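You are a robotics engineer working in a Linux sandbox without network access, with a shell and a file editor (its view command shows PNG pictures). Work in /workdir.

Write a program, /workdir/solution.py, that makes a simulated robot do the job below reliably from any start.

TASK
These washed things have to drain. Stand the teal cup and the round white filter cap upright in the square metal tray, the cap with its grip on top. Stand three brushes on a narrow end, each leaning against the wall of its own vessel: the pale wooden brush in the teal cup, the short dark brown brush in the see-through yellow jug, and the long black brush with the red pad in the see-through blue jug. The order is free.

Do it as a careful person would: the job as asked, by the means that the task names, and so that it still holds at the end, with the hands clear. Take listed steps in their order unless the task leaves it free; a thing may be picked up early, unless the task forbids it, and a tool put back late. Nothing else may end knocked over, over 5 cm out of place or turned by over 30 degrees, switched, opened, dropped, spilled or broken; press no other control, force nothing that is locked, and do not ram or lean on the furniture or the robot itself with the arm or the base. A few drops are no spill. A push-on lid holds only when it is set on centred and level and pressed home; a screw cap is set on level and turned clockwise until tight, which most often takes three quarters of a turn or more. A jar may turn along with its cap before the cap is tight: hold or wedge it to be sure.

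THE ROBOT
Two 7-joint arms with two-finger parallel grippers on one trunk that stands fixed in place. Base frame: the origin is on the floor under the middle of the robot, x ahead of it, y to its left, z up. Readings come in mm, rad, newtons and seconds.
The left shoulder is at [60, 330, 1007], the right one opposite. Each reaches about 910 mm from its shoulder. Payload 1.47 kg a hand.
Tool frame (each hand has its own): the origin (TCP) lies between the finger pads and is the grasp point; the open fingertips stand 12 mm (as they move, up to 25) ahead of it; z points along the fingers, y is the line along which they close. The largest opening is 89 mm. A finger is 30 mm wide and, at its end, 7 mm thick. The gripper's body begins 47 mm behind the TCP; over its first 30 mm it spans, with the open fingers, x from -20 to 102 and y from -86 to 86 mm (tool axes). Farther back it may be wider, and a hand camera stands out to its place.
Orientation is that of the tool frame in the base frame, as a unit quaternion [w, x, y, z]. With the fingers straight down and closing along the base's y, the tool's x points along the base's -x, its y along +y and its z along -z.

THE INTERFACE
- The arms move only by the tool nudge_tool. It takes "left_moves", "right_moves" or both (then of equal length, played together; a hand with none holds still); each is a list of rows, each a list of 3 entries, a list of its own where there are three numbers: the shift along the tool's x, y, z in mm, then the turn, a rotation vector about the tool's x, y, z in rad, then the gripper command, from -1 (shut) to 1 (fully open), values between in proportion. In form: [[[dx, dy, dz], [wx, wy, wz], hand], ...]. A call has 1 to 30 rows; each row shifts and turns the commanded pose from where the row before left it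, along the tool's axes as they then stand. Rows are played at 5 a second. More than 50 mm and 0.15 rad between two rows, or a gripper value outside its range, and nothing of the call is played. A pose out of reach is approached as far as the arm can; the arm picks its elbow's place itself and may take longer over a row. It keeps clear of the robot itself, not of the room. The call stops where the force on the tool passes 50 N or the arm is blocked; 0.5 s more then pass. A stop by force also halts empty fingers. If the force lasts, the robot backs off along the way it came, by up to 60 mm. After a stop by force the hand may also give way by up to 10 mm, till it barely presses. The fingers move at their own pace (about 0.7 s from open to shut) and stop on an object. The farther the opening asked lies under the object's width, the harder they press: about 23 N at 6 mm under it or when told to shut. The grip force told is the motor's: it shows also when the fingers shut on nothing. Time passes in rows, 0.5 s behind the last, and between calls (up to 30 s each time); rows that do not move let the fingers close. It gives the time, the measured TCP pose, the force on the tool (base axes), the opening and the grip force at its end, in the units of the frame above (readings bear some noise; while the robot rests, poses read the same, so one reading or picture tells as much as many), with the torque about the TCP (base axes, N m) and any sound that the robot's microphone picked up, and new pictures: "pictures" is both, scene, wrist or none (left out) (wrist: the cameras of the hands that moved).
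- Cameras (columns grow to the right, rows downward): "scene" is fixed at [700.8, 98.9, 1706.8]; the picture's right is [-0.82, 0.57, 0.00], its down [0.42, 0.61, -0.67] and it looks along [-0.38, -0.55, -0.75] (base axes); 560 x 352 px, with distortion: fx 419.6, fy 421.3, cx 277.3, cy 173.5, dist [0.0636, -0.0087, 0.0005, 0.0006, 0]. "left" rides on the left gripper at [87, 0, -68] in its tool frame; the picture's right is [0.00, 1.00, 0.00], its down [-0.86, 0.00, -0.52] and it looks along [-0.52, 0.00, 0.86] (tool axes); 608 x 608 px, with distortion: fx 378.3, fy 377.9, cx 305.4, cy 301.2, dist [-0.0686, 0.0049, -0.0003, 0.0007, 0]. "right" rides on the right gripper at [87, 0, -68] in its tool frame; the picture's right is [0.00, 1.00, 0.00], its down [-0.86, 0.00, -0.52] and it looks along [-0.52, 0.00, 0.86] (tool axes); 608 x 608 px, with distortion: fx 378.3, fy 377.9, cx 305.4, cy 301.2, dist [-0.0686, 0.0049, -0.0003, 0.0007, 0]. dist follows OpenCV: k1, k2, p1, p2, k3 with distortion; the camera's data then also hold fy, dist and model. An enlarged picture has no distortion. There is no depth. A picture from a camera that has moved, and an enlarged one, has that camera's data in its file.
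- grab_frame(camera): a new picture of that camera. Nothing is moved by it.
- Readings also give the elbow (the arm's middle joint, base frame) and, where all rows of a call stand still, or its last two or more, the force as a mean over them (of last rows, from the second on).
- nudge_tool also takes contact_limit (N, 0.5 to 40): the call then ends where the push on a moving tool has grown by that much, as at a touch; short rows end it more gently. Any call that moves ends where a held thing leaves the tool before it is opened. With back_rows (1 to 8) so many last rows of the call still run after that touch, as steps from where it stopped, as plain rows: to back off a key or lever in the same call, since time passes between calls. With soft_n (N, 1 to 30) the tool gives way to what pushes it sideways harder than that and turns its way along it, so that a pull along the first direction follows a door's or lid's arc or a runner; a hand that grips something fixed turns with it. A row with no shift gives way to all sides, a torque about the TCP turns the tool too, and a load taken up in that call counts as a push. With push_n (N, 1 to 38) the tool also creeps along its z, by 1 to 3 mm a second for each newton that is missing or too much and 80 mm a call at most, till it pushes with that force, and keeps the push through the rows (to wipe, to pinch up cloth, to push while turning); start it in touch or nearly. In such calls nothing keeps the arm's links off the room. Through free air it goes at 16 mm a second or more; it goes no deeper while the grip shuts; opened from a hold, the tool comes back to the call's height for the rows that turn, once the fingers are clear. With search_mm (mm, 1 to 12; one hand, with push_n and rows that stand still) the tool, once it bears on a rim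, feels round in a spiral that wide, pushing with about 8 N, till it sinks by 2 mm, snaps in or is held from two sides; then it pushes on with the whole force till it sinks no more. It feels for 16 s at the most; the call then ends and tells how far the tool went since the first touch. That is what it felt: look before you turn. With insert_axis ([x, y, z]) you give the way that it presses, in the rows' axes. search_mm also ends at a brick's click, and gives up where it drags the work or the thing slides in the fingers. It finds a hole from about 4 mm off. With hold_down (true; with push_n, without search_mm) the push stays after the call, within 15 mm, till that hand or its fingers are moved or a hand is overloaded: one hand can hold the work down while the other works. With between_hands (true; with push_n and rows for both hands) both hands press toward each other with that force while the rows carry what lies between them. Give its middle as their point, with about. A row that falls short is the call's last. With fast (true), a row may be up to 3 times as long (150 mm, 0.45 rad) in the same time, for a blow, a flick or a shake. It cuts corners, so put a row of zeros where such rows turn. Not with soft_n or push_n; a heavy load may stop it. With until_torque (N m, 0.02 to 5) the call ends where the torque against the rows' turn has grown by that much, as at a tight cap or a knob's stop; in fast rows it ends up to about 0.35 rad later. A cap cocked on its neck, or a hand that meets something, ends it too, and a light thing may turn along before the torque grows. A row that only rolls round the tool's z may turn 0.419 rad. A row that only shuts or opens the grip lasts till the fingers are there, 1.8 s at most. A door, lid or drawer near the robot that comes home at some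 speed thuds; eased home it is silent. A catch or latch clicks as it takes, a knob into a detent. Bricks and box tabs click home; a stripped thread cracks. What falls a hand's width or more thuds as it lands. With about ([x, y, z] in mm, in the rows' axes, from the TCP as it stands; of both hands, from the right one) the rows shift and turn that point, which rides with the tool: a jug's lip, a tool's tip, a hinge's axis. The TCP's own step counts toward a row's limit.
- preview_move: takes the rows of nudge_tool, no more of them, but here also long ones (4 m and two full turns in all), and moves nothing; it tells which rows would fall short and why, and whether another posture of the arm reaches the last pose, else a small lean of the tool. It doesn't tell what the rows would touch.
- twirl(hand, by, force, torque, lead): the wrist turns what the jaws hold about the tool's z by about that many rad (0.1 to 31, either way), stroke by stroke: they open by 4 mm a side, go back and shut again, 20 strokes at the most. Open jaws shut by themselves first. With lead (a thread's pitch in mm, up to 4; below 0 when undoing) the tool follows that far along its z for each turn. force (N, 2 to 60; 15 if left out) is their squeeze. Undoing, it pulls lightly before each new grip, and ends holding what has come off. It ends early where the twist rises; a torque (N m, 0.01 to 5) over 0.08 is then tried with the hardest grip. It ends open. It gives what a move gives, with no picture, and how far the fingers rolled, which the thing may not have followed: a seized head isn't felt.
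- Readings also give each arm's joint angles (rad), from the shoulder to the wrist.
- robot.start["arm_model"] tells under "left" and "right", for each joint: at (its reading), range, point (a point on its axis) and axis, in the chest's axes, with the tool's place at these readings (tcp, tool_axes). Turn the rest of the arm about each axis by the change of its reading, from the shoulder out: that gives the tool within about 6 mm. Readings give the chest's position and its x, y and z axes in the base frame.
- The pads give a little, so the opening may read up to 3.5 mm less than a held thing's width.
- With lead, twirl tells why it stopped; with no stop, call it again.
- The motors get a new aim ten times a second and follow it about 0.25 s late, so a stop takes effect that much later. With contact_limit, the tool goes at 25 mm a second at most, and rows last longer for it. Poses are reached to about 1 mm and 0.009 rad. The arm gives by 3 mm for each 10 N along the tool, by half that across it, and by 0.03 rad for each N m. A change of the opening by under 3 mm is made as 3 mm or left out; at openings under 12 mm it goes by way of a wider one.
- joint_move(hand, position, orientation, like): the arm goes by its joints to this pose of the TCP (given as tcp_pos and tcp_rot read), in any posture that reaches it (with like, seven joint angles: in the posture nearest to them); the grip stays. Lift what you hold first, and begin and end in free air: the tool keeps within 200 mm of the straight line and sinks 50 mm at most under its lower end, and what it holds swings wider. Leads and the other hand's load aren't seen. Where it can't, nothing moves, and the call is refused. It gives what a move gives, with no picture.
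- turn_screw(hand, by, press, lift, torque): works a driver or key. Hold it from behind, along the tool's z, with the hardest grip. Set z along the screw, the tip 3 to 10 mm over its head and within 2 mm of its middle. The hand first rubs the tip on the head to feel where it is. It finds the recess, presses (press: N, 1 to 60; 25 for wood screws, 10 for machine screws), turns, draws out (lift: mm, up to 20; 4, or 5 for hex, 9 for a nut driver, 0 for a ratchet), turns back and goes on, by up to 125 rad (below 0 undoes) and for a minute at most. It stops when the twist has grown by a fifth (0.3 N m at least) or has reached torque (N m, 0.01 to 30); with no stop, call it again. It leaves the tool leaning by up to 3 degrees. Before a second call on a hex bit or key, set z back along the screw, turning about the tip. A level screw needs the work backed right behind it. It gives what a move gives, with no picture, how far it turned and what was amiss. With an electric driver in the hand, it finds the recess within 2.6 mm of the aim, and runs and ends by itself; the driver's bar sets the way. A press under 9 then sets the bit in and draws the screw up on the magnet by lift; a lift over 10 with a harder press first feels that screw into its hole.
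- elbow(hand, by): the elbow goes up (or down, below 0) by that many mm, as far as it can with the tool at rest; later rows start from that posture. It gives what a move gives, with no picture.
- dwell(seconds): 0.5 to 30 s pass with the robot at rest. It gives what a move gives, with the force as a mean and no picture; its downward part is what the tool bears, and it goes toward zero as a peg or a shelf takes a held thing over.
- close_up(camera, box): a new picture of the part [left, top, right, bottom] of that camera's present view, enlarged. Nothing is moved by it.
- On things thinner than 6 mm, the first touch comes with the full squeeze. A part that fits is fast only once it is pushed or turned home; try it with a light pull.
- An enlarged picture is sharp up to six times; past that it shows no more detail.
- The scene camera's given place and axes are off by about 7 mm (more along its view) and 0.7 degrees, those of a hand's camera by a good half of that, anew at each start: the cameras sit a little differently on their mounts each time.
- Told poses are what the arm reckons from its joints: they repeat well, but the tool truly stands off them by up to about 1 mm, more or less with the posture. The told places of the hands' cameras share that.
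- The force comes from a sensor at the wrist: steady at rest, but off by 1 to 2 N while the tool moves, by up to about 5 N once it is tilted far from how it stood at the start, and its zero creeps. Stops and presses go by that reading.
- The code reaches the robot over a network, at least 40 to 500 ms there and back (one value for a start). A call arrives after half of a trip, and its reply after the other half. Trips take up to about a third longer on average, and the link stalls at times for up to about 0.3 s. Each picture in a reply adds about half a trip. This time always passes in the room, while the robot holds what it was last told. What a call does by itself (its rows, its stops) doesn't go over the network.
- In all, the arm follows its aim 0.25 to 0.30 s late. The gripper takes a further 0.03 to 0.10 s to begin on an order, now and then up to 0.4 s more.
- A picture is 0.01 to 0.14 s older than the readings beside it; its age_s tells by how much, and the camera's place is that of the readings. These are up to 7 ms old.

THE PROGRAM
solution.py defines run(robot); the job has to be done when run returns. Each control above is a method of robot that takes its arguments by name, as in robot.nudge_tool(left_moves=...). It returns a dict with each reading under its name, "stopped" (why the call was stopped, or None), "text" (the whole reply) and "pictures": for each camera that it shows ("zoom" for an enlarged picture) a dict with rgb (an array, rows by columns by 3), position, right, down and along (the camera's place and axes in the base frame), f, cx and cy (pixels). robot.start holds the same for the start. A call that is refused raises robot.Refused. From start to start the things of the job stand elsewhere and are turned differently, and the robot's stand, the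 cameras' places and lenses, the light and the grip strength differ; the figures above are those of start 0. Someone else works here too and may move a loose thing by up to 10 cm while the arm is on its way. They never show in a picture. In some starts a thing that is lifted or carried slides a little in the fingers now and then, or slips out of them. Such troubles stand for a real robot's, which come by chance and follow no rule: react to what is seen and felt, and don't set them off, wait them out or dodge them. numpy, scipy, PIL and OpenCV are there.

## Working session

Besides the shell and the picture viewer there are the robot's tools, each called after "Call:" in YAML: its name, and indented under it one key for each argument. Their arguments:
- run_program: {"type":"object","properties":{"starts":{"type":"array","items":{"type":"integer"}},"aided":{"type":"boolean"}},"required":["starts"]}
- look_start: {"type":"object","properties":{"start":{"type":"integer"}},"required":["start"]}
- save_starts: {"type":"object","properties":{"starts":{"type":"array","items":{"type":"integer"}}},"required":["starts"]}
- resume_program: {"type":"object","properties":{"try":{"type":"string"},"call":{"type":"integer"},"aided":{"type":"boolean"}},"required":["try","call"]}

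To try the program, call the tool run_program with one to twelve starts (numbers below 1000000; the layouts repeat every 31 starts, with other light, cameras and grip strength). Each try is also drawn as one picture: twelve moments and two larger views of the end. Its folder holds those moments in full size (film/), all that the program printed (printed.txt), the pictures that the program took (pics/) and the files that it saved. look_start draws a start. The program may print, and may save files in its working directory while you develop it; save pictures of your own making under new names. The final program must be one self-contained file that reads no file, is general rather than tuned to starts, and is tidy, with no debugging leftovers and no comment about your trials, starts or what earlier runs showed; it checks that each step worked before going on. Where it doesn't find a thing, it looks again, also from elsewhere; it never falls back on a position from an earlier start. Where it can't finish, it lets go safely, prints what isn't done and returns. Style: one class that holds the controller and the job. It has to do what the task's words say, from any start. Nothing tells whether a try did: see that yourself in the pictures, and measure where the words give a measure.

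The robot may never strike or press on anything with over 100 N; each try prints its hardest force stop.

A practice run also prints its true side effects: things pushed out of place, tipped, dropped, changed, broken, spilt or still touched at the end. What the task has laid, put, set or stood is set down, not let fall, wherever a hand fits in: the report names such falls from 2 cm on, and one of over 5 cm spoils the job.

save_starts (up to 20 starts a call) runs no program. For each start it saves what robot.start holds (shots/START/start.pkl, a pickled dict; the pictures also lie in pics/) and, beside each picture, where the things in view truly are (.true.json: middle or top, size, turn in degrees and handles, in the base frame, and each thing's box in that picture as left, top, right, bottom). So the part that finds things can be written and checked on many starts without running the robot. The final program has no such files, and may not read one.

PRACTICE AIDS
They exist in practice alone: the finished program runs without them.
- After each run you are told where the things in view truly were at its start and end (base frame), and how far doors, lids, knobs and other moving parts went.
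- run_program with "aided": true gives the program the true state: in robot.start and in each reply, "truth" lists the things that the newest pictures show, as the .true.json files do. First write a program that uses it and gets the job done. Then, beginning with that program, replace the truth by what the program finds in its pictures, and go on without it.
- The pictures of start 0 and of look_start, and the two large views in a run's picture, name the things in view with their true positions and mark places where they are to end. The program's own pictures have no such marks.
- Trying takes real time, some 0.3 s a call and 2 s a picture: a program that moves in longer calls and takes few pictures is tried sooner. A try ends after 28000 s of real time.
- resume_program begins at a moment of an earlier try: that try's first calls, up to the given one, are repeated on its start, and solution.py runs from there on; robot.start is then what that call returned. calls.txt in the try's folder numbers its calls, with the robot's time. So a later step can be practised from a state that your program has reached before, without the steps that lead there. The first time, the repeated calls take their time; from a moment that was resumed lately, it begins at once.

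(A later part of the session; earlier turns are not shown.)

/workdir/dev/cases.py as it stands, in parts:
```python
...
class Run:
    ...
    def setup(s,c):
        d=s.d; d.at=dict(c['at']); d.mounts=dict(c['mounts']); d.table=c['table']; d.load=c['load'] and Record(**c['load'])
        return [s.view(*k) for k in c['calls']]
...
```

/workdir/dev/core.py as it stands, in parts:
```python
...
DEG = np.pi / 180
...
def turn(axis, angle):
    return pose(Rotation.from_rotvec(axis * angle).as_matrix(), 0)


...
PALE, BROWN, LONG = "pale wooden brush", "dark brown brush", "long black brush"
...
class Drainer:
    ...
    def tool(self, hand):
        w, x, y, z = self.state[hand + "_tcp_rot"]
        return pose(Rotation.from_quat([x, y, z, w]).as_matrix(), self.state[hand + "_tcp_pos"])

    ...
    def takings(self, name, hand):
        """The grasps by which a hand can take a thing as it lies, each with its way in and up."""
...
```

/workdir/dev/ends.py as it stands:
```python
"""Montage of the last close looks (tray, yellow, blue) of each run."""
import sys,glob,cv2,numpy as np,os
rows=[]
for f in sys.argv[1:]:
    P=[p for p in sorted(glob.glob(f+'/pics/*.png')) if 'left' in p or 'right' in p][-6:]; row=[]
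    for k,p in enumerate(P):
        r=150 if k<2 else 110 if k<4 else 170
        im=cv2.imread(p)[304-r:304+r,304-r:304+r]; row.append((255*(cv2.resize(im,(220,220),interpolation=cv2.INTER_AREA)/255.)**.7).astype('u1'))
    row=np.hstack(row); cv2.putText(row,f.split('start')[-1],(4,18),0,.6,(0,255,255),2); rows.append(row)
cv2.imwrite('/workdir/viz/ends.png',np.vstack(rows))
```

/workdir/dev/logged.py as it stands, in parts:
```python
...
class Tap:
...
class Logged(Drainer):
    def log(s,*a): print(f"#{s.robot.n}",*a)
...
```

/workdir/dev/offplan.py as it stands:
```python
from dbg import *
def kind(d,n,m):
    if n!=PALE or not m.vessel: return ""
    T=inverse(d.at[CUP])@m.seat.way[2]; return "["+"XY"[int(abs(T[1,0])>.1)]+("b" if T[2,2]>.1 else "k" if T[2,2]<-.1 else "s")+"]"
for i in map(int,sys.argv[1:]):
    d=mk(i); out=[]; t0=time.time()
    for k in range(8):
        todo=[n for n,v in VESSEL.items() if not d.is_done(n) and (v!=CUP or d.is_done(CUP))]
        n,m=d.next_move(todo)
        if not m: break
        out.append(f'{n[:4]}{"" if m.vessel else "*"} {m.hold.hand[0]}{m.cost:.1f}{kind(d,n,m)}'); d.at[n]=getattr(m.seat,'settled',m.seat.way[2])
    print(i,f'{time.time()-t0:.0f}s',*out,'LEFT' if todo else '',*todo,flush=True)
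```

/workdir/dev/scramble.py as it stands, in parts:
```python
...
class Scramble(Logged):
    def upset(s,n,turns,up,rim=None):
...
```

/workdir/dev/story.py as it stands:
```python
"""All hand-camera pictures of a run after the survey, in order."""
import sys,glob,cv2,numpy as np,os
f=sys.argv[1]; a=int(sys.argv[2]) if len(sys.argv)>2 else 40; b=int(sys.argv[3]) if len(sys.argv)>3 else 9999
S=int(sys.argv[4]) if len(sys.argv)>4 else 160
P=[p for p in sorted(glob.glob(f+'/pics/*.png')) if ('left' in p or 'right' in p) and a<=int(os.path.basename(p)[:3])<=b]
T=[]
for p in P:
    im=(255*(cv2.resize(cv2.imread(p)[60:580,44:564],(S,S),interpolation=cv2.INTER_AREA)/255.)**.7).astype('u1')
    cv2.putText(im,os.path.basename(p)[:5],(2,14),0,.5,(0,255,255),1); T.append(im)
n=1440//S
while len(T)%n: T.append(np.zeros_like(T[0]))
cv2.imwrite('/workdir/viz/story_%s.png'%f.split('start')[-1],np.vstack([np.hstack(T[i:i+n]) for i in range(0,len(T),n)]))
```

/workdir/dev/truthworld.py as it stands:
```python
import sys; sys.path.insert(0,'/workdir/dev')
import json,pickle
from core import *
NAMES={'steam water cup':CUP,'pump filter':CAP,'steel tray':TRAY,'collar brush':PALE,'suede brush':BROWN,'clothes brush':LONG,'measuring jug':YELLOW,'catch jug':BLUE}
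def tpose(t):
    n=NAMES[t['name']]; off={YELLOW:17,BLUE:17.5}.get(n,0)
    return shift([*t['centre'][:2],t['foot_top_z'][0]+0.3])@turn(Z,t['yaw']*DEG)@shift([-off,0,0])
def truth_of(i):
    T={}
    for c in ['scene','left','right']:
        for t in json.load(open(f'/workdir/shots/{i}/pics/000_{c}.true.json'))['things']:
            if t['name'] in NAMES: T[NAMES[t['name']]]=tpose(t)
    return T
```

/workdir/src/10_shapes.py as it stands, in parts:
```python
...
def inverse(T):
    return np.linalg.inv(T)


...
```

Call:
resume_program:
  try: "031_start1258"
  call: 183
  aided: true

```text
start 1258: the program crashed; ended at 405 s after 0 calls; force stops 0; side effects: none; picture: runs/032_start1258/film.png
truly, at the start (base frame, mm): clothes brush middle [391.0, 339.0, 914.0], turned 134.0 degrees; catch jug middle [532.0, 603.0, 961.0], turned 147.0 degrees; suede brush middle [371.0, 507.0, 924.0], turned 15.0 degrees; measuring jug middle [318.0, 676.0, 953.0], turned -18.0 degrees; steam water cup middle [478.0, 406.0, 936.0], turned 44.0 degrees; steel tray middle [690.0, 361.0, 926.0], turned 44.0 degrees; pump filter middle [533.0, 145.0, 922.0], turned 123.0 degrees; collar brush middle [573.0, 236.0, 924.0], turned 144.0 degrees
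truly, at the end (base frame, mm): clothes brush middle [291.0, 402.0, 933.0], turned 151.0 degrees; catch jug middle [532.0, 603.0, 961.0], turned 147.0 degrees; suede brush middle [370.0, 509.0, 924.0], turned 16.0 degrees; measuring jug middle [318.0, 676.0, 953.0], turned -18.0 degrees; steam water cup middle [675.0, 360.0, 940.0], turned -91.0 degrees; steel tray middle [690.0, 361.0, 926.0], turned 44.0 degrees; pump filter middle [761.0, 352.0, 926.0], turned 135.0 degrees; collar brush middle [692.0, 360.0, 970.0], turned -1.0 degrees; label printer tape lid middle [482.0, -516.0, 1007.0], turned to -0.0 degrees (shut 0.0, open 100.0); label printer word dial middle [454.0, -413.0, 937.0], turned to 0.0 degrees (shut 0.0, open 180.0); label printer print button middle [404.0, -544.0, 981.0], slid to -0.0 (shut 0.0, open 2.0); label printer middle [449.0, -543.0, 953.0], turned -136.0 degrees; denim patch middle [602.0, -249.0, 905.0], its own corners [[607.0, -349.0, 904.0], [698.0, -246.0, 905.0], [598.0, -152.0, 905.0], [508.0, -255.0, 906.0]], 100% lying open
truly, parts that move: detergent pump slides from 0 (shut) to 18 (open) mm: -0 at the start, -0 to -0 on the way, -0 at the end; softener pump slides from 0 (shut) to 18 (open) mm: -0 at the start, -0 to -0 on the way, -0 at the end; oxy bleach pump slides from 0 (shut) to 18 (open) mm: -0 at the start, -0 to -0 on the way, -0 at the end; dial turns from 0 (shut) to 355 (open) degrees: 0 at the start, 0 to 0 on the way, 0 at the end; water distiller head turns from 0 (shut) to 100 (open) degrees: -0 at the start, -0 to -0 on the way, -0 at the end; top rag chest drawer slides from 0 (shut) to 475 (open) mm: 0 at the start, 0 to 0 on the way, 0 at the end; second rag chest drawer slides from 0 (shut) to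 475 (open) mm: 0 at the start, 0 to 0 on the way, 0 at the end; label printer tape lid turns from 0 (shut) to 100 (open) degrees: -0 at the start, -0 to -0 on the way, -0 at the end
Traceback (most recent call last):
  File "solution.py", line 5, in run
    sys.stdout=open('log.txt','w',buffering=1); logged.run(logged.Tap(robot))
                                                ~~~~~~~~~~^^^^^^^^^^^^^^^^^^^
  File "/workdir/dev/logged.py", line 113, in run
    d=cls(robot)
  File "/workdir/dev/core.py", line 476, in __init__
    self.arms = {hand: self.read_arm(hand) for hand in HANDS}
                       ~~~~~~~~~~~~~^^^^^^
  File "/workdir/dev/core.py", line 495, in read_arm
    eye = inverse(self.tool(hand)) @ camera_pose(self.state["pictures"][hand])
                                                 ~~~~~~~~~~~~~~~~~~~~~~^^^^^^
KeyError: 'left'
```

```bash
cd /workdir && sed -n 470,499p dev/core.py; sed -n 1,30p dev/logged.py; sed -n 105,125p dev/logged.py; cat > dev/wrapper_resume.py <<'E'
import sys; sys.path.insert(0,'/workdir/dev')
import os; os.environ['OMP_NUM_THREADS']='1'; os.environ['OPENBLAS_NUM_THREADS']='1'
import logged
def run(robot):
    P=robot.start.setdefault('pictures',{}); T=[]
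    for c in ('scene','left','right'):
        r=robot.grab_frame(camera=c); P[c]=r['pictures'][c]
        if c=='scene' and 'truth' in r: robot.start['truth']=r['truth']
    sys.stdout=open('log.txt','w',buffering=1); logged.run(logged.Tap(robot))
E
cp dev/wrapper_resume.py solution.py
```

```text
class Drainer:
    """Looks, plans and moves till the five things stand where they can drain."""

    def __init__(self, robot):
        self.robot = robot
        self.state = robot.start
        self.arms = {hand: self.read_arm(hand) for hand in HANDS}
        self.grip = {hand: OPEN for hand in HANDS}  # the opening asked of each hand
        self.mounts = {camera: np.zeros(6) for camera in ("scene", *HANDS)}  # the cameras' errors
        self.table = 900.0  # the counter's height, till it is measured
        self.at = {}        # the pose of each thing that has been found
        self.load = None    # the thing in a hand: name, hand, width, pose in the tool frame, and riders in it
        self.tries = []     # the grasps tried so far: the thing's name and pose, and the tool's pose
        self.casts = {camera: colour_cast(self.state["pictures"][camera]) for camera in self.mounts}
        self.scene = self.view(self.state["pictures"]["scene"], "scene")

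    # ---------------------------------------------------------- kinematics

    def read_arm(self, hand):
        told = self.state["arm_model"][hand]
        chest = pose(np.array(self.state["chest axes"]).T, self.state["chest position"])
        axes = unit(np.array(told["axis"]) @ chest[:3, :3].T)
        points = carry(chest, np.array(told["point"]))
        tool = Rotation.from_matrix(np.array(told["tool_axes"]).T).as_matrix()
        low, high = np.array(told["range"]).T
        eye = inverse(self.tool(hand)) @ camera_pose(self.state["pictures"][hand])
        return Record(zero=np.array(told["at"]), low=low, high=high, axes=axes, points=points, eye=eye,
                      cross=np.array([np.cross(np.eye(3), a) for a in axes]),
                      tool=chest @ pose(tool, told["tcp"]), shoulder=points[0])

"""Development only: the program with a log and a record of all calls."""
from truthworld import *
import time,traceback
np.set_printoptions(precision=1,suppress=True,linewidth=200)
def pack(o):
    o=dict(o); o['pictures']={k:{**p,'rgb':cv2.imencode('.png',p['rgb'])[1]} for k,p in (o.get('pictures') or {}).items()}; return o
def unpack(o):
    o=dict(o); o['pictures']={k:{**p,'rgb':cv2.imdecode(p['rgb'],1)} for k,p in o['pictures'].items()}; return o
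class Tap:
    def __init__(s,robot):
        s.robot=robot; s.start=robot.start; s.Refused=robot.Refused; s.n=0; s.truth={}; s.f=open('calls.pkl','wb'); pickle.dump(pack(s.start),s.f); s.note(s.start)
    def note(s,o):
        for t in o.get('truth') or []:
            if t['name'] in NAMES and o.get('pictures'): s.truth[NAMES[t['name']]]=t
    def __getattr__(s,m):
        def call(**k):
            s.n+=1
            try: o=getattr(s.robot,m)(**k)
            except s.Refused as e: print('   REFUSED',m,e); pickle.dump((m,k,None),s.f); raise
            pickle.dump((m,k,pack(o)),s.f); s.f.flush(); s.note(o); return o
        return call
class Replay(Tap):
    class Refused(Exception): pass
    def __init__(s,folder):
        s.f=open(folder+'/calls.pkl','rb'); s.start=unpack(pickle.load(s.f)); s.n=0; s.truth={}; s.note(s.start)
    def __getattr__(s,m):
        def call(**k):
            s.n+=1; m0,k0,o=pickle.load(s.f); assert m0==m,(s.n,m0,m)
            if o is None: raise s.Refused()
            s.note(o); return unpack(o)
    return f"L{np.arccos(abs(T[2,0]))/DEG:.0f}{'b' if T[2,2]>.05 else 'k' if T[2,2]<-.05 else 's'} F{P[:,2].min()-v.floor:.0f} G{-(up@v.walls[:,:3].T+v.walls[:,3]).max():.0f}"
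def true_pose(n,t,near):
    if t['tilt']<1.5: return tpose(t)
    best=[]
    for s,k,flip in product((1,-1),(0,1),(0,1)):
        T=turn(Z,t['yaw']*DEG+k*np.pi)@turn(Y,s*t['tilt']*DEG)@turn(Z,flip*np.pi); T=shift(t['centre']-carry(T,MODELS[n].middle))@T; best.append((apart(T,near)[1],T))
    return min(best,key=lambda p:p[0])[1]
def run(robot,cls=Logged):
    d=cls(robot)
    try: d.work(); d.finish()
    except Exception: traceback.print_exc(file=sys.stdout)
    print('end clock',d.state['clock'],'cpu',round(time.process_time())); return d
```

Call:
resume_program:
  try: "031_start1258"
  call: 183
  aided: true

```text
start 1258: the program ran to its end; ended at 798 s after 161 calls; force stops 0; side effects: none; picture: runs/033_start1258/film.png
truly, at the start (base frame, mm): clothes brush middle [391.0, 339.0, 914.0], turned 134.0 degrees; catch jug middle [532.0, 603.0, 961.0], turned 147.0 degrees; suede brush middle [371.0, 507.0, 924.0], turned 15.0 degrees; measuring jug middle [318.0, 676.0, 953.0], turned -18.0 degrees; steam water cup middle [478.0, 406.0, 936.0], turned 44.0 degrees; steel tray middle [690.0, 361.0, 926.0], turned 44.0 degrees; pump filter middle [533.0, 145.0, 922.0], turned 123.0 degrees; collar brush middle [573.0, 236.0, 924.0], turned 144.0 degrees
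truly, at the end (base frame, mm): clothes brush middle [579.0, 588.0, 1029.0], turned -30.0 degrees; catch jug middle [536.0, 606.0, 961.0], turned 146.0 degrees; suede brush middle [295.0, 688.0, 956.0], turned -61.0 degrees; measuring jug middle [317.0, 676.0, 953.0], turned -18.0 degrees; steam water cup middle [675.0, 360.0, 940.0], turned -91.0 degrees; steel tray middle [690.0, 361.0, 926.0], turned 44.0 degrees; pump filter middle [761.0, 352.0, 926.0], turned 135.0 degrees; collar brush middle [692.0, 360.0, 970.0], turned -1.0 degrees; label printer tape lid middle [482.0, -516.0, 1007.0], turned to -0.0 degrees (shut 0.0, open 100.0); label printer word dial middle [454.0, -413.0, 937.0], turned to 0.0 degrees (shut 0.0, open 180.0); label printer print button middle [404.0, -544.0, 981.0], slid to -0.0 (shut 0.0, open 2.0); label printer middle [449.0, -543.0, 953.0], turned -136.0 degrees
truly, parts that move: label printer tape lid turns from 0 (shut) to 100 (open) degrees: -0 at the start, -0 to -0 on the way, -0 at the end; label printer word dial turns from 0 (shut) to 180 (open) degrees: 0 at the start, 0 to 0 on the way, 0 at the end; label printer print button slides from 0 (shut) to 2 (open) mm: -0 at the start, -0 to -0 on the way, -0 at the end; label printer switch turns from -7 (shut) to 7 (open) degrees: -7 at the start, -7 to -7 on the way, -7 at the end; detergent pump slides from 0 (shut) to 18 (open) mm: -0 at the start, -0 to -0 on the way, -0 at the end; softener pump slides from 0 (shut) to 18 (open) mm: -0 at the start, -0 to -0 on the way, -0 at the end; shank bin turns from 0 (shut) to 42 (open) degrees: -0 at the start, -0 to -0 on the way, -0 at the end; horn bin turns from 0 (shut) to 42 (open) degrees: -0 at the start, -0 to -0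 on the way, -0 at the end
```

```bash
cd /workdir && cut -c1-150 runs/033_start1258/log.txt | head -60; python dev/story.py runs/033_start1258 60; sed -n 50,104p dev/logged.py | cut -c1-200
```

```text
#11 counter found
#34    fallen cap 0.35 e(2,1,-1)
#34    fallen pale 0.60 e(-2,-1,-1) tilt 77/76
#34    fallen long 0.53 e(-1,-0,-1) tilt 90/90
#47 survey table 903.4 room moved 16 0.01 room cupe(0,1,0) traye(1,-1,-1) browne(-0,-1,0) yele(-1,0,0) bluee(-1,1,-0) cape(1,0,0) palee(-2,-1,-5) tilt
#47 PLAN long left ->blue cost 2.9 tilt 105 of brown long
#50    see long ls m0.56 mv1.0 e(-1,-1,-0) tilt 90/90
#54    see long ls m0.57 mv0.5 e(-0,-1,-0) tilt 90/90
#55    grip 0 -> 18.0 22.0N
#56   take True
#59    see long ls m0.59 rival0.42@164 mv1.7 e(-0,-5,-1) tilt 77/77
#59    load long prior m0.43 e(-0,-4,-0) tilt 77/77 APPLIED e(-0,-5,-1) tilt 77/77
#59    see blue ls m0.34 rival0.00@178 mv4.0 e(2,-1,-0)
#59    seat shift 2.4 w18.0
#63    see long ls m0.61 rival0.42@161 mv1.3 e(-0,-5,-1) tilt 77/77
#63    load long prior m0.52 e(-1,-5,-1) tilt 77/77 
#63    see blue ls m0.08 rival0.00@135 mv0.9 e(-1,0,-0)
#63    seat shift 0.0 w18.0
#66    grip 40 -> 40.3 0.1N touch=True dz1.3
#67  inspect blue long
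#75    see blue sll m0.50 mv5.6 e(-3,-1,-0)
#75    see long sll m0.49 rival0.57@61 mv10.2 e(-1,-1,-1) tilt 75/75
#75   put long done
#78    see blue sss m0.61 mv6.9 e(-1,3,-0)
#78 PLAN brown left ->None cost 4.7 tilt 15 of brown
#81    see brown ls m0.55 mv0.7 e(-1,-1,0)
#85    see brown ls m0.42 mv1.1 e(-2,-1,0)
#86    grip 0 -> 36.0 22.1N
#87   take True
#90    see brown ls m0.42 mv0.8 e(-2,0,0)
#90    load brown prior m0.41 e(-1,0,0) 
#90    seat shift 1.2 w36.0
#94    see brown ls m0.44 mv0.6 e(-3,-0,0)
#94    load brown prior m0.43 e(-2,0,0) 
#94    seat shift 0.0 w36.0
#97    grip 58 -> 58.0 0.0N touch=True dz1.0
#98  inspect brown
#105    see brown sll m0.65 mv1.4 e(-1,-1,0)
#105   put brown NOT DONE
#108    see blue sss m0.61 mv6.9 e(-1,3,-0)
#108 PLAN brown left ->yel cost 4.4 tilt 50 of brown
#112    see brown ls m0.59 mv2.0 e(1,-1,0)
#116    see brown ls m0.36 mv4.6 e(5,0,0)
#117    grip 0 -> 36.0 21.8N
#118   take True
#121    see brown ls m0.46 mv2.5 e(-1,-2,1) tilt 76/75
#121    load brown prior m0.37 e(-1,-1,-1) tilt 75/75 
#121    see yel ls m0.57 mv4.8 e(1,-3,0)
#121    seat shift 4.4 w36.0
#125    see brown ls m0.27 rival0.23@28 mv2.6 e(1,-3,2) tilt 76/76
#125    load brown prior m0.22 e(-0,-1,1) tilt 75/76 
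#125    see yel ls m0.58 mv7.3 e(-2,0,0)
#125    seat shift 7.2 w36.0
#128    grip 50 -> 49.9 0.0N touch=True dz3.1
#129  inspect yel brown
#137    see yel sll m0.54 mv4.9 e(-2,0,0)
#137    see brown sll m0.52 rival0.54@7 mv3.5 e(-0,-1,0) tilt 77/75
#137   put brown done
#140    see blue sss m0.61 mv6.9 e(-1,3,-0)
#140 PLAN None NONE of
    def review(s):
        s.quiet=True; super().review(); s.quiet=False
    def inspect(s,*n):
        q,s.quiet=s.quiet,False; s.log(' inspect',*map(short,n)); super().inspect(*n); s.quiet=q
    def recover(s,n,p):
        s.log(' RECOVER',short(n)); super().recover(n,p)
        if n not in s.at: s.log(' LOST',short(n))
    def locate_load(s,views):
        n=s.load.name; T=s.at[n]; m=s.match(views,n,T); super().locate_load(views)
        s.log('   load',short(n),f'prior m{m:.2f}',s.off(n,T),'APPLIED '+s.off(n,s.at[n]) if s.at[n] is not T else '')
    def fallen(s,views,n,*a):
        r=super().fallen(views,n,*a); s.log('   fallen',short(n),f'{r[0]:.2f}',s.off(n,r[1])); return r
    def find_counter(s):
        super().find_counter(); s.first_room=s.at[ROOM]; s.log('counter found')
    def survey(s):
        super().survey(); s.log('survey',f'table {s.table:.1f}','room moved %.0f %.2f'%apart(s.first_room,s.at[ROOM]),*[short(n)+s.off(n,T) for n,T in s.at.items()])
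    def travel(s,h,*a):
        r=super().travel(h,*a)
        if r: s.log('   TRAVEL',h,r)
        return r
    def play(s,h,*a,**k):
        r=super().play(h,*a,**k)
        if r and k.get('contact_limit')!=3: s.log('   STOP',h,r,s.state[h+'_ft_force'])
        s.last_stop=r; return r
    def set_grip(s,h,o):
        super().set_grip(h,o); s.log(f"   grip {o:.0f} -> {s.width(h)} {s.state[h+'_grip_force']}N"+(f" touch={bool(s.touch[0])} dz{s.touch[1]:.1f}" if getattr(s,'touch',None) else '')); s.touch=None
    def line(s,h,*g,**k):
        r=super().line(h,*g,**k)
        if k.get('contact_limit')==3: s.touch=(r,s.tool(h)[2,3]-g[0][2,3]-39)
        return r
    def desc(s,m):
        if not m: return 'NONE'
        return f"{m.hold.hand} ->{short(m.vessel)} cost {m.cost:.1f} tilt {np.arccos(-m.tools[2][2,2])/DEG:.0f}"
    def next_move(s,names):
        n,m=super().next_move(names); s.log('PLAN',short(n),s.desc(m),'of',*map(short,names)); return n,m
    def replan(s,*a):
        m=super().replan(*a); s.log('  replan',s.desc(m)); return m
    def take(s,n,t):
        r=super().take(n,t); s.log('  take',r); return r
    def look_at_seat(s,*a):
        r=super().look_at_seat(*a); s.log(f'   seat shift {r:.1f} w{s.width(s.load.hand)}'); return r
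    def put(s,m):
        n=s.load.name; super().put(m); s.log('  put',short(n),'done' if s.is_done(n) else 'NOT DONE')
    def still_held(s):
        n,p=s.robot.n,s.middle(s.load.name)-s.table*Z; r=super().still_held()
        if not r: s.log('  DROPPED at call',n,p)
        return r
    def finish(s):
        super().finish()
        for n in LEANS:
            t=s.robot.truth
            if n in s.at and VESSEL[n] in s.at: s.log('END',short(n),'est',terms(n,s.at[VESSEL[n]],s.at[n]),*(['true',terms(n,tpose(t[VESSEL[n]]),true_pose(n,t[n],s.at[n]))] if n in t else []))
def terms(name,Tv,Tb):
    v=MODELS[VESSEL[name]]; T=inverse(Tv)@Tb; P=carry(T,MODELS[name].points); up=P[(P[:,2]>v.rim/2)&(P[:,2]<v.rim)]
    if not len(up): return 'out'
```

View /workdir/viz/story_1258.png

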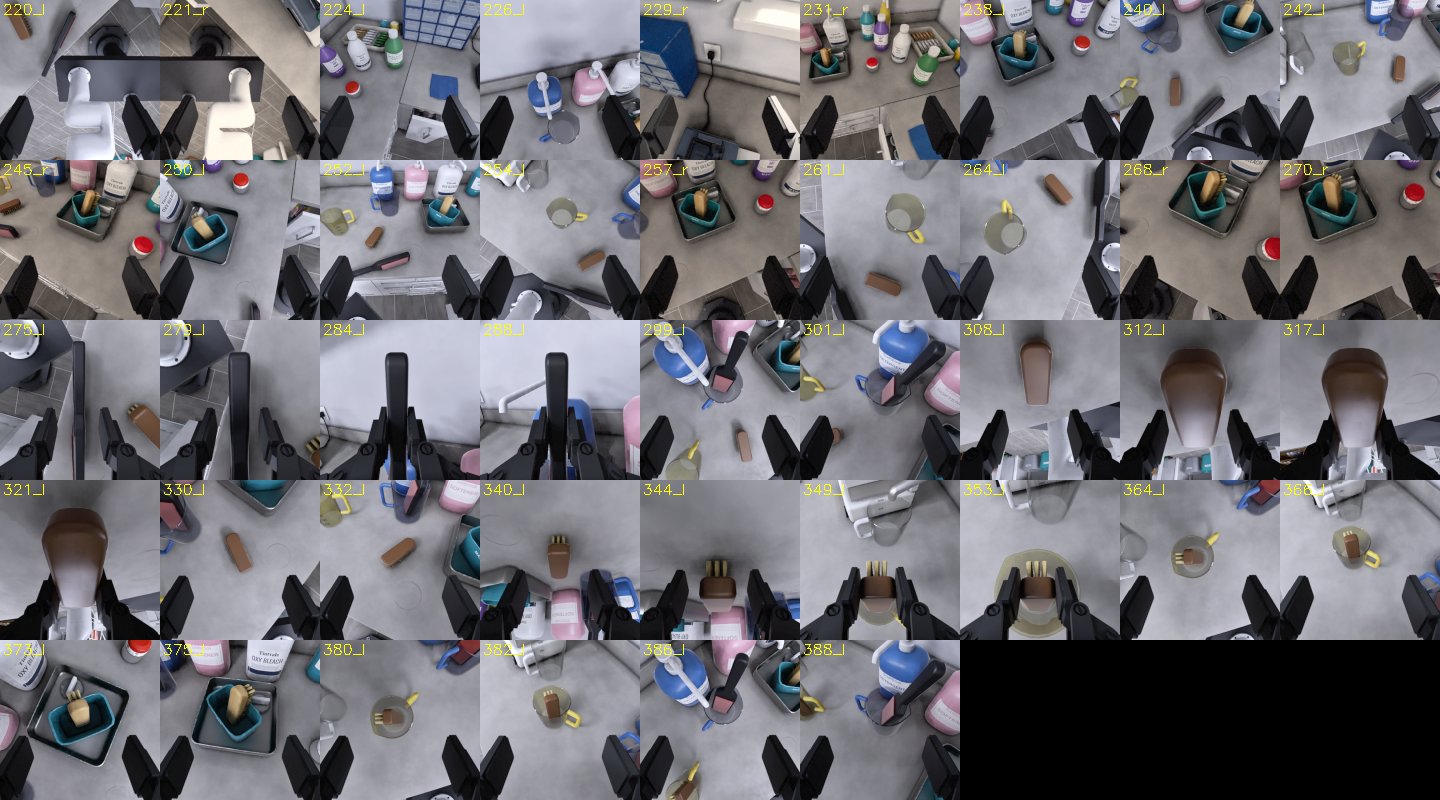

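```bash
cd /workdir/dev && (timeout 570 python offplan.py $(seq 0 15) > /tmp/p1.txt 2>&1 &); timeout 570 python offplan.py $(seq 16 30) > /tmp/p2.txt 2>&1; sleep 20; cat /tmp/p1.txt /tmp/p2.txt
cat > wrapper_side.py <<'E'
import sys; sys.path.insert(0,'/workdir/dev')
import os; os.environ['OMP_NUM_THREADS']='1'; os.environ['OPENBLAS_NUM_THREADS']='1'
import logged,scramble,numpy as np
from core import turn,X,DEG,BROWN
class Side(scramble.Scramble):
    def survey(s):
        logged.Logged.survey(s); s.rng=np.random.default_rng(1)
        s.upset(BROWN,[turn(X,a*DEG) for a in (55,-55)],18); s.log('SCRAMBLED')
def run(robot):
    sys.stdout=open('log.txt','w',buffering=1); logged.run(logged.Tap(robot),Side)
E
cp wrapper_side.py ../solution.py
```

```text
0 10s teal r4.4 filt r2.3 pale r1.1[Yb] dark r2.6 long r1.0 
1 11s teal r5.9 filt r2.8 pale r2.0[Yb] dark r2.4 long l1.1 
2 10s teal r6.1 filt r2.8 pale r1.8[Yb] dark l2.2 long r1.1 
3 10s teal r6.3 filt r2.9 pale r1.3[Yb] dark l2.0 long l1.3 
4 11s teal r7.6 filt r5.3 pale r1.0[Yb] dark l1.7 long l1.2 
5 9s teal r8.9 filt r1.6 pale r4.1[Ys] dark l5.4 long l1.3 
6 11s teal r5.9 filt r2.5 pale r2.0[Yb] dark l1.9 long r1.3 
7 12s teal r6.7 filt r2.6 pale r0.9[Yb] dark l1.9 long l1.2 
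8 11s teal r6.3 filt r2.8 pale r1.2[Yb] dark l1.7 long l1.1 
9 9s teal r6.2 filt r2.7 pale r1.5[Yb] dark l1.9 long l1.2 
10 12s teal r4.7 filt r2.5 pale r2.0[Yb] dark r2.7 long r1.3 
11 11s teal r6.3 filt r2.7 pale r1.5[Yb] dark l2.1 long l1.2 
12 9s teal r8.6 filt r1.8 pale r3.1[Xb] dark l6.3 long l1.3 
13 13s teal r5.9 filt r2.4 pale r0.9[Yb] dark l1.9 long l1.1 
14 12s teal r7.5 filt r1.7 pale r0.9[Yb] dark l1.8 long r1.1 
15 9s teal l6.1 filt l2.4 pale l0.9[Yb] dark l2.6 long l1.6 
16 10s teal r7.3 filt r1.5 pale r0.9[Yb] dark l2.1 long l1.2 
17 10s teal r6.0 filt r2.9 pale r1.5[Yb] dark l2.0 long l1.2 
18 19s teal l5.7 filt l2.7 pale l1.1[Yb] long l1.7 dark* l4.8 dark l4.0 
19 11s teal r5.8 filt r2.0 pale r1.7[Yb] dark l2.0 long l1.1 
20 10s teal r5.9 filt r2.8 pale r1.4[Yb] dark l2.4 long l1.2 
21 13s teal r5.8 filt r2.3 pale r1.1[Yb] dark l1.7 long l1.1 
22 11s teal r5.8 filt r2.8 pale r2.0[Yb] dark l1.9 long r1.2 
23 12s teal r5.8 filt r1.8 pale r1.5[Yb] dark l1.9 long l1.1 
24 9s teal r4.8 filt r2.4 pale r6.0[Yb] dark r2.0 long r1.0 
25 21s teal r6.4 filt r5.8 pale r1.7[Yb] long l1.1 dark* l2.1 dark l2.6 
26 11s teal r6.9 filt r2.6 pale r1.3[Yb] dark l2.1 long l1.2 
27 10s teal r7.5 filt r1.5 pale r0.9[Yb] dark l2.0 long l1.2 
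28 9s teal r7.4 filt r1.8 pale r1.0[Yb] dark l2.1 long l1.2 
29 10s teal r5.9 filt r2.3 pale r1.5[Yb] dark l2.2 long l1.3 
30 11s teal r5.7 filt r1.9 pale r1.5[Yb] dark l1.9 long r1.0 
```

Call:
run_program:
  starts: [1283,1287,1291,1273]
  aided: true

```text
start 1283: the program ran to its end; ended at 565 s after 236 calls; force stops 0; side effects: none; picture: runs/034_start1283/film.png
truly, at the start (base frame, mm): clothes brush middle [603.0, -13.0, 917.0], turned 96.0 degrees; catch jug middle [870.0, 73.0, 964.0], turned -167.0 degrees; suede brush middle [707.0, 104.0, 927.0], turned -118.0 degrees; measuring jug middle [785.0, 251.0, 956.0], turned -141.0 degrees; steam water cup middle [713.0, -13.0, 939.0], turned 6.0 degrees; steel tray middle [854.0, -226.0, 929.0], turned -160.0 degrees; pump filter middle [651.0, -265.0, 925.0], turned 178.0 degrees; collar brush middle [621.0, -182.0, 927.0], turned -4.0 degrees
truly, at the end (base frame, mm): clothes brush middle [856.0, 70.0, 1031.0], turned -170.0 degrees; catch jug middle [870.0, 73.0, 964.0], turned -167.0 degrees; suede brush middle [811.0, 261.0, 960.0], turned 178.0 degrees; measuring jug middle [787.0, 248.0, 956.0], turned -143.0 degrees; steam water cup middle [839.0, -204.0, 943.0], turned 6.0 degrees; steel tray middle [854.0, -226.0, 929.0], turned -160.0 degrees; pump filter middle [821.0, -298.0, 929.0], turned -160.0 degrees; collar brush middle [880.0, -199.0, 974.0], turned -174.0 degrees; denim patch middle [410.0, -607.0, 908.0], its own corners [[352.0, -690.0, 907.0], [487.0, -663.0, 909.0], [465.0, -528.0, 908.0], [331.0, -554.0, 909.0]], 100% lying open
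truly, parts that move: detergent pump slides from 0 (shut) to 18 (open) mm: -0 at the start, -0 to -0 on the way, -0 at the end; softener pump slides from 0 (shut) to 18 (open) mm: -0 at the start, -0 to -0 on the way, -0 at the end; water distiller switch turns from -7 (shut) to 7 (open) degrees: -7 at the start, -7 to -7 on the way, -7 at the end; water distiller head turns from 0 (shut) to 100 (open) degrees: -0 at the start, -0 to -0 on the way, -0 at the end; dial turns from 0 (shut) to 355 (open) degrees: 0 at the start, 0 to 0 on the way, 0 at the end; oxy bleach pump slides from 0 (shut) to 18 (open) mm: -0 at the start, -0 to -0 on the way, -0 at the end; top rag chest drawer slides from 0 (shut) to 475 (open) mm: 0 at the start, 0 to 0 on the way, 0 at the end; second rag chest drawer slides from 0 (shut) to 475 (open) mm: 0 at the start, 0 to 0 on the way, 0 at the end

start 1287: the program ran to its end; ended at 517 s after 240 calls; force stops 0; side effects: none; picture: runs/034_start1287/film.png
truly, at the start (base frame, mm): clothes brush middle [595.0, -71.0, 902.0], turned 86.0 degrees; catch jug middle [868.0, -13.0, 949.0], turned -107.0 degrees; suede brush middle [714.0, 29.0, 912.0], turned -47.0 degrees; measuring jug middle [822.0, 162.0, 941.0], turned 50.0 degrees; steam water cup middle [711.0, -81.0, 924.0], turned -10.0 degrees; steel tray middle [797.0, -336.0, 914.0], turned 169.0 degrees; pump filter middle [618.0, -335.0, 910.0], turned -4.0 degrees; collar brush middle [546.0, -283.0, 912.0], turned -105.0 degrees
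truly, at the end (base frame, mm): clothes brush middle [844.0, 14.0, 1016.0], turned 164.0 degrees; catch jug middle [868.0, -12.0, 949.0], turned -106.0 degrees; suede brush middle [817.0, 153.0, 945.0], turned -157.0 degrees; measuring jug middle [822.0, 162.0, 941.0], turned 52.0 degrees; steam water cup middle [801.0, -320.0, 928.0], turned -56.0 degrees; steel tray middle [797.0, -336.0, 914.0], turned 169.0 degrees; pump filter middle [731.0, -379.0, 914.0], turned -11.0 degrees; collar brush middle [816.0, -312.0, 958.0], turned -146.0 degrees; denim patch middle [301.0, -622.0, 893.0], its own corners [[230.0, -693.0, 892.0], [368.0, -691.0, 893.0], [370.0, -554.0, 893.0], [233.0, -556.0, 894.0]], 100% lying open
truly, parts that move: detergent pump slides from 0 (shut) to 18 (open) mm: -0 at the start, -0 to -0 on the way, -0 at the end; softener pump slides from 0 (shut) to 18 (open) mm: -0 at the start, -0 to -0 on the way, -0 at the end; water distiller switch turns from -7 (shut) to 7 (open) degrees: -7 at the start, -7 to -7 on the way, -7 at the end; dial turns from 0 (shut) to 355 (open) degrees: 0 at the start, 0 to 0 on the way, 0 at the end; oxy bleach pump slides from 0 (shut) to 18 (open) mm: -0 at the start, -0 to -0 on the way, -0 at the end; water distiller head turns from 0 (shut) to 100 (open) degrees: -0 at the start, -0 to -0 on the way, -0 at the end

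start 1291: the program ran to its end; ended at 647 s after 279 calls; force stops 0; side effects: none; picture: runs/034_start1291/film.png
truly, at the start (base frame, mm): clothes brush middle [545.0, -30.0, 906.0], turned 84.0 degrees; catch jug middle [813.0, -38.0, 953.0], turned -3.0 degrees; suede brush middle [700.0, 15.0, 917.0], turned 93.0 degrees; measuring jug middle [798.0, 176.0, 946.0], turned -28.0 degrees; steam water cup middle [664.0, -118.0, 929.0], turned 84.0 degrees; steel tray middle [744.0, -322.0, 918.0], turned -91.0 degrees; pump filter middle [551.0, -326.0, 915.0], turned 79.0 degrees; collar brush middle [571.0, -243.0, 917.0], turned -3.0 degrees
truly, at the end (base frame, mm): clothes brush middle [764.0, -42.0, 1021.0], turned -168.0 degrees; catch jug middle [813.0, -38.0, 953.0], turned -3.0 degrees; suede brush middle [786.0, 178.0, 951.0], turned -58.0 degrees; measuring jug middle [798.0, 176.0, 946.0], turned -29.0 degrees; steam water cup middle [721.0, -337.0, 933.0], turned 89.0 degrees; steel tray middle [744.0, -322.0, 918.0], turned -91.0 degrees; pump filter middle [802.0, -267.0, 919.0], turned 178.0 degrees; collar brush middle [737.0, -336.0, 962.0], turned 179.0 degrees; denim patch middle [260.0, -621.0, 897.0], its own corners [[189.0, -693.0, 897.0], [327.0, -690.0, 898.0], [329.0, -553.0, 897.0], [192.0, -555.0, 899.0]], 100% lying open
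truly, parts that move: detergent pump slides from 0 (shut) to 18 (open) mm: -0 at the start, -0 to -0 on the way, -0 at the end; softener pump slides from 0 (shut) to 18 (open) mm: -0 at the start, -0 to -0 on the way, -0 at the end; water distiller switch turns from -7 (shut) to 7 (open) degrees: -7 at the start, -7 to -7 on the way, -7 at the end; water distiller head turns from 0 (shut) to 100 (open) degrees: -0 at the start, -0 to -0 on the way, -0 at the end; dial turns from 0 (shut) to 355 (open) degrees: 0 at the start, 0 to 0 on the way, 0 at the end; oxy bleach pump slides from 0 (shut) to 18 (open) mm: -0 at the start, -0 to -0 on the way, -0 at the end; top rag chest drawer slides from 0 (shut) to 475 (open) mm: 0 at the start, 0 to 0 on the way, 0 at the end; second rag chest drawer slides from 0 (shut) to 475 (open) mm: 0 at the start, 0 to 0 on the way, 0 at the end

start 1273: the program ran to its end; ended at 784 s after 352 calls; force stops 0; side effects: none; picture: runs/034_start1273/film.png
truly, at the start (base frame, mm): clothes brush middle [544.0, -106.0, 917.0], turned 87.0 degrees; catch jug middle [844.0, -122.0, 964.0], turned -89.0 degrees; suede brush middle [701.0, 38.0, 928.0], turned -131.0 degrees; measuring jug middle [773.0, 180.0, 957.0], turned -11.0 degrees; steam water cup middle [653.0, -124.0, 940.0], turned -3.0 degrees; steel tray middle [765.0, -309.0, 929.0], turned -3.0 degrees; pump filter middle [532.0, -348.0, 926.0], turned 107.0 degrees; collar brush middle [566.0, -280.0, 928.0], turned -3.0 degrees
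truly, at the end (base frame, mm): clothes brush middle [813.0, -112.0, 1031.0], turned -163.0 degrees; catch jug middle [844.0, -122.0, 964.0], turned -89.0 degrees; suede brush middle [751.0, 187.0, 961.0], turned -130.0 degrees; measuring jug middle [771.0, 181.0, 957.0], turned -12.0 degrees; steam water cup middle [738.0, -322.0, 944.0], turned -93.0 degrees; steel tray middle [765.0, -309.0, 929.0], turned -3.0 degrees; pump filter middle [825.0, -258.0, 930.0], turned 177.0 degrees; collar brush middle [754.0, -322.0, 973.0], turned 177.0 degrees
truly, parts that move: detergent pump slides from 0 (shut) to 18 (open) mm: -0 at the start, -0 to -0 on the way, -0 at the end; softener pump slides from 0 (shut) to 18 (open) mm: -0 at the start, -0 to -0 on the way, -0 at the end; water distiller switch turns from -7 (shut) to 7 (open) degrees: -7 at the start, -7 to -7 on the way, -7 at the end; water distiller head turns from 0 (shut) to 100 (open) degrees: -0 at the start, -0 to -0 on the way, -0 at the end; dial turns from 0 (shut) to 355 (open) degrees: 0 at the start, 0 to 0 on the way, 0 at the end; oxy bleach pump slides from 0 (shut) to 18 (open) mm: -0 at the start, -0 to -0 on the way, -0 at the end; top rag chest drawer slides from 0 (shut) to 475 (open) mm: 0 at the start, 0 to 0 on the way, 0 at the end; second rag chest drawer slides from 0 (shut) to 475 (open) mm: 0 at the start, 0 to 0 on the way, 0 at the end
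/workdir/dev/logged.py:105: RuntimeWarning: invalid value encountered in arccos
  return f"L{np.arccos(abs(T[2,0]))/DEG:.0f}{'b' if T[2,2]>.05 else 'k' if T[2,2]<-.05 else 's'} F{P[:,2].min()-v.floor:.0f} G{-(up@v.walls[:,:3].T+v.walls[:,3]).max():.0f}"
```

```bash
cd /workdir && cp dev/core.py solution.py; for d in runs/034_start*; do echo "== $d"; grep -E "UPSET|fallen|DROPPED|STOP|PLAN brown|put brown|END|take False|LOST" $d/log.txt | cut -c1-120; done; python dev/ends.py runs/034_start*
```

```text
== runs/034_start1273
#34 UPSET brown right ->None cost 0.7 tilt 59
#39    STOP right stopped in row 8 (right hand): the force on the tool changed by as much as was asked; the commanded po
#50   take False
#50 UPSET brown right ->None cost 3.4 tilt 59
#75    fallen brown 0.60 e(1,0,1) tilt 90/90
#172 PLAN brown left ->yel cost 9.8 tilt 51 of brown long
#200   put brown NOT DONE
#234 PLAN brown left ->None cost 9.3 tilt 45 of brown
#239    STOP left stopped in row 8 (left hand): the force on the tool changed by as much as was asked; the commanded pos
#250   take False
#274 PLAN brown left ->None cost 9.8 tilt 65 of brown
#279    STOP left stopped in row 9 (left hand): the force on the tool changed by as much as was asked; the commanded pos
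#290   take False
#293 PLAN brown left ->None cost 9.4 tilt 45 of brown
#298    STOP left stopped in row 9 (left hand): the force on the tool changed by as much as was asked; the commanded pos
#309   take False
#312 PLAN brown left ->None cost 9.4 tilt 55 of brown
#317    STOP left stopped in row 9 (left hand): the force on the tool changed by as much as was asked; the commanded pos
#328   take False
#352 END pale est L13b F3 G0 true L14b F-0 G0
#352 END brown est L0s F-1 G12 true Lnans F-0 G11
#352 END long est L14k F-0 G-1 true L15k F0 G0
== runs/034_start1283
#31 UPSET brown right ->None cost 4.2 tilt 59
#42    STOP right stopped in row 3 (right hand): the held thing left the tool; the commanded pose is now the measured on
#56    fallen brown 0.51 e(-1,1,1) tilt 90/76
#152 PLAN brown left ->yel cost 9.6 tilt 51 of brown long
#180   put brown done
#236 END pale est L6b F3 G3 true L7b F0 G0
#236 END brown est L16b F-2 G-0 true L4b F-0 G4
#236 END long est L14k F-2 G-0 true L14k F1 G0
== runs/034_start1287
#35 UPSET brown left ->None cost 0.9 tilt 59
#61    fallen brown 0.62 e(-0,1,1) tilt 90/90
#155 PLAN brown left ->yel cost 9.8 tilt 51 of brown long
#184   put brown done
#240 END pale est L14b F3 G0 true L14b F1 G-1
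#240 END brown est L15s F-1 G1 true L2s F-0 G7
#240 END long est L12k F-1 G-0 true L13k F1 G2
== runs/034_start1291
#34 UPSET brown left ->None cost 0.9 tilt 59
#43    STOP left stopped in row 5 (left hand): the held thing left the tool; the commanded pose is now the measured one 
#55    fallen brown 0.66 e(0,-1,1)
#55   DROPPED at call 43 [702.   15.   66.6]
#55   take False
#55 UPSET brown left ->None cost 1.3 tilt 59
#65    STOP left stopped in row 12 (left hand): the held thing left the tool; the commanded pose is now the measured one
#77    fallen brown 0.51 e(1,-0,1) tilt 90/90
#77   DROPPED at call 65 [684.5  17.9  87.3]
#88   take False
#191 PLAN brown left ->yel cost 9.7 tilt 51 of brown long
#220   put brown done
#279 END pale est L14b F2 G0 true L15b F0 G-0
#279 END brown est L13s F-2 G2 true L0s F1 G9
#279 END long est L14k F-1 G1 true L14k F1 G0
```

View /workdir/viz/ends.png

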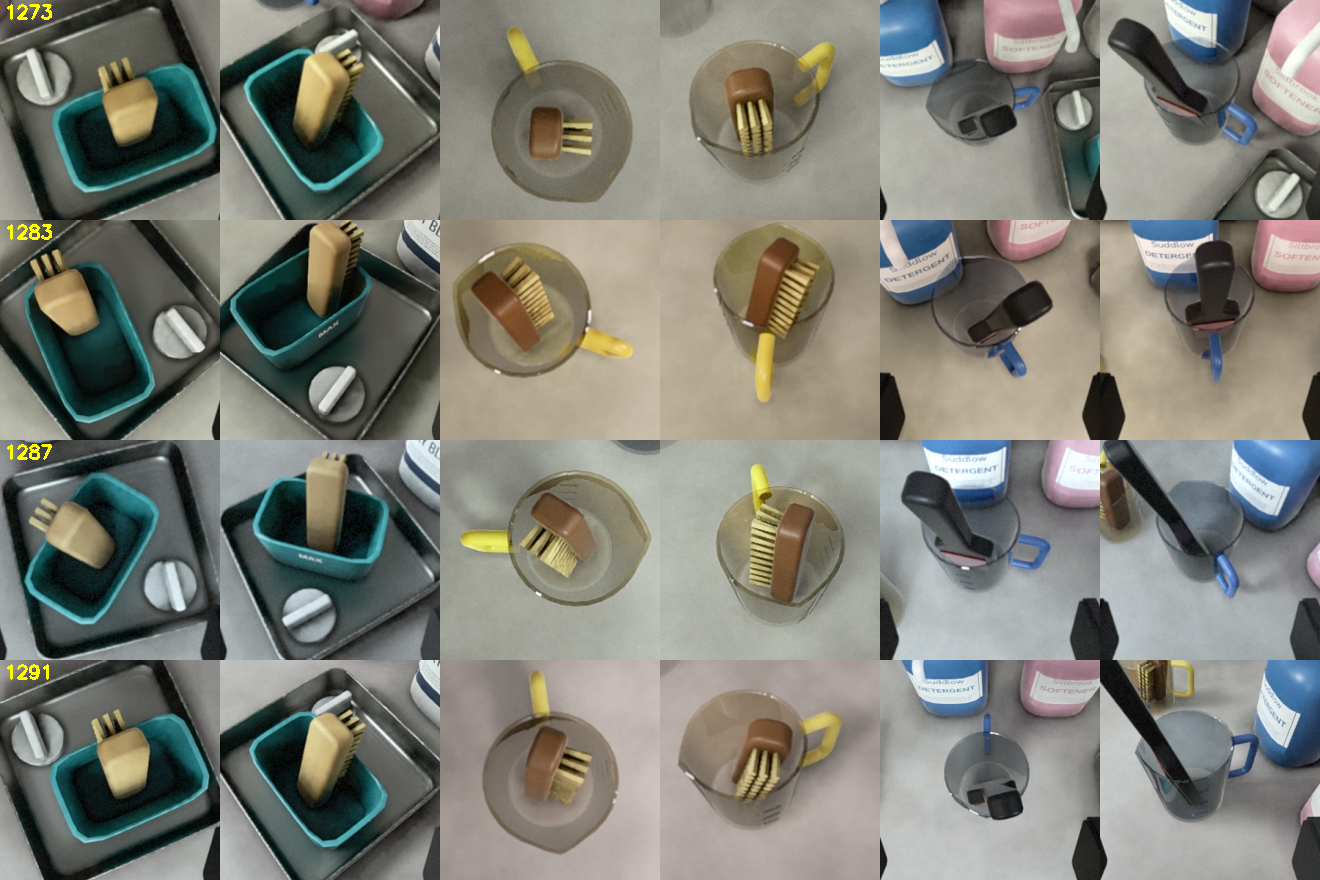

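```bash
cd /workdir && awk '{n=substr($1,2)+0} n>=172 && n<=300' runs/034_start1273/log.txt | sed 's/the force on the tool changed.*\[/[/' | cut -c1-130 | head -60; python dev/story.py runs/034_start1273 205 340 180; cd dev; cat > /tmp/t3.py <<'E'
import sys; sys.path.insert(0,'/workdir/dev')
from cases import *
R=Run('034_start1273'); c=[c for c in R.cases if c['n']<=236][-1]; R.setup(c); d=R.d
print(c['n'], (inverse(d.at[YELLOW])@d.at[BROWN]).round(2))
for t in sorted(d.takings(BROWN,'left'),key=lambda t:t.cost): print(f'cost {t.cost:.1f} room {t.room:.2f} w{t.width} open {t.opening} tilt {np.degrees(np.arccos(-t.tools[1][2,2])):.0f}',t.tool[:3,2].round(1),t.tool[:3,3].round(0))
E
python /tmp/t3.py
```

```text
#172    see yel sss m0.65 mv6.3 e(0,-1,1)
#172 PLAN brown left ->yel cost 9.8 tilt 51 of brown long
#175    see brown ls m0.55 mv1.0 e(0,0,1) tilt 90/90
#179    see brown ls m0.52 mv0.6 e(1,-0,1) tilt 90/90
#180    grip 0 -> 42.0 27.8N
#181   take True
#184    see brown ls m0.59 mv0.8 e(-1,-1,0) tilt 90/89
#184    load brown prior m0.58 e(-1,-0,0) tilt 90/89 
#184    see yel ls m0.58 mv6.5 e(-0,-2,1)
#184    seat shift 7.2 w42.0
#188    see brown ls m0.37 rival0.27@64 mv0.9 e(-0,-1,-0) tilt 90/89
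#188    load brown prior m0.35 e(-1,-0,0) tilt 90/89 
#188    see yel ls m0.52 mv1.4 e(-0,-1,1)
#188    seat shift 1.5 w42.0
#191    grip 47 -> 46.4 0.1N touch=True dz1.1
#192  inspect yel brown
#200    see yel sll m0.57 mv2.6 e(-1,1,1)
#200    see brown sll m0.43 mv24.8 e(-1,2,-1) tilt 88/90
#200   put brown NOT DONE
#203 PLAN long right ->blue cost 1.1 tilt 88 of brown long
#206    see long rs m0.46 mv0.5 e(1,0,1)
#210    see long rs m0.44 mv0.5 e(1,0,1)
#211    grip 0 -> 45.2 28.4N
#212   take True
#215    see long rs m0.38 mv1.7 e(0,0,-1) tilt 102/102
#215    load long prior m0.36 e(-0,0,-0) tilt 102/102 
#215    see blue rs m0.45 mv2.1 e(0,2,1)
#215    seat shift 2.2 w45.2
#219    see long rs m0.33 mv1.5 e(0,0,-0) tilt 103/103
#219    load long prior m0.30 e(-1,0,-0) tilt 103/103 
#219    see blue rs m0.49 mv2.9 e(-0,-1,1)
#219    seat shift 2.5 w45.2
#222    grip 67 -> 67.3 0.1N touch=True dz0.9
#223  inspect blue long
#231    see blue srr m0.46 mv1.7 e(1,-0,1)
#231    see long srr m0.44 mv4.9 e(-0,-0,0) tilt 104/105
#231   put long done
#234 PLAN brown left ->None cost 9.3 tilt 45 of brown
#237    see brown ls m0.51 mv4.5 e(0,-0,-1) tilt 89/90
#239    STOP left stopped in row 8 (left hand): [0.0, 0.1, -0.4]
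#241    see brown ls m0.35 rival0.40@31 mv3.8 e(-0,-0,-1) tilt 91/90
#242  inspect brown
#250    see brown sll m0.46 mv4.6 e(-1,-1,-1) tilt 91/90
#250   take False
#253 PLAN None NONE of brown
#253  inspect tray cup cap pale
#260    see tray srr m0.80 mv0.3 e(2,0,1)
#260    see cup srr m0.67 mv0.5 e(-1,1,1)
#260    see cap srr m0.55 mv0.2 e(-1,0,0)
#260    see pale srr m0.57 mv0.8 e(-0,-0,3) tilt 77/76
#260  inspect yel brown
#267    see yel sll m0.58 mv3.0 e(-1,1,1)
#267    see brown sll m0.45 mv3.3 e(-1,-0,-1) tilt 90/90
#267  inspect blue long
#274    see blue srr m0.47 mv0.1 e(1,-0,1)
#274    see long srr m0.43 mv0.4 e(-0,-0,-0) tilt 104/105
#274 PLAN brown left ->None cost 9.8 tilt 65 of brown
#277    see brown ls m0.43 mv1.9 e(-1,-1,-1) tilt 90/90
#279    STOP left stopped in row 9 (left hand): [-0.5, 0.4, 1.4]
#281    see brown ls m0.36 mv2.3 e(-1,-1,-2) tilt 90/90
234 [[ -0.   -0.8   0.5 -13.4]
 [  0.1   0.5   0.8 -15.8]
 [ -1.    0.    0.   51.7]
 [  0.    0.    0.    1. ]]
cost 6.1 room 0.23 w36 open 45 tilt 47 [ 0.7 -0.   0.7] [-54.   0.  10.]
cost 6.1 room 0.23 w36 open 45 tilt 47 [ 0.7 -0.   0.7] [-54.   0.  10.]
cost 6.6 room 0.30 w36 open 45 tilt 37 [ 0.8 -0.   0.6] [-49.   0.  12.]
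cost 6.6 room 0.30 w36 open 45 tilt 37 [ 0.8 -0.   0.6] [-49.   0.  12.]
```

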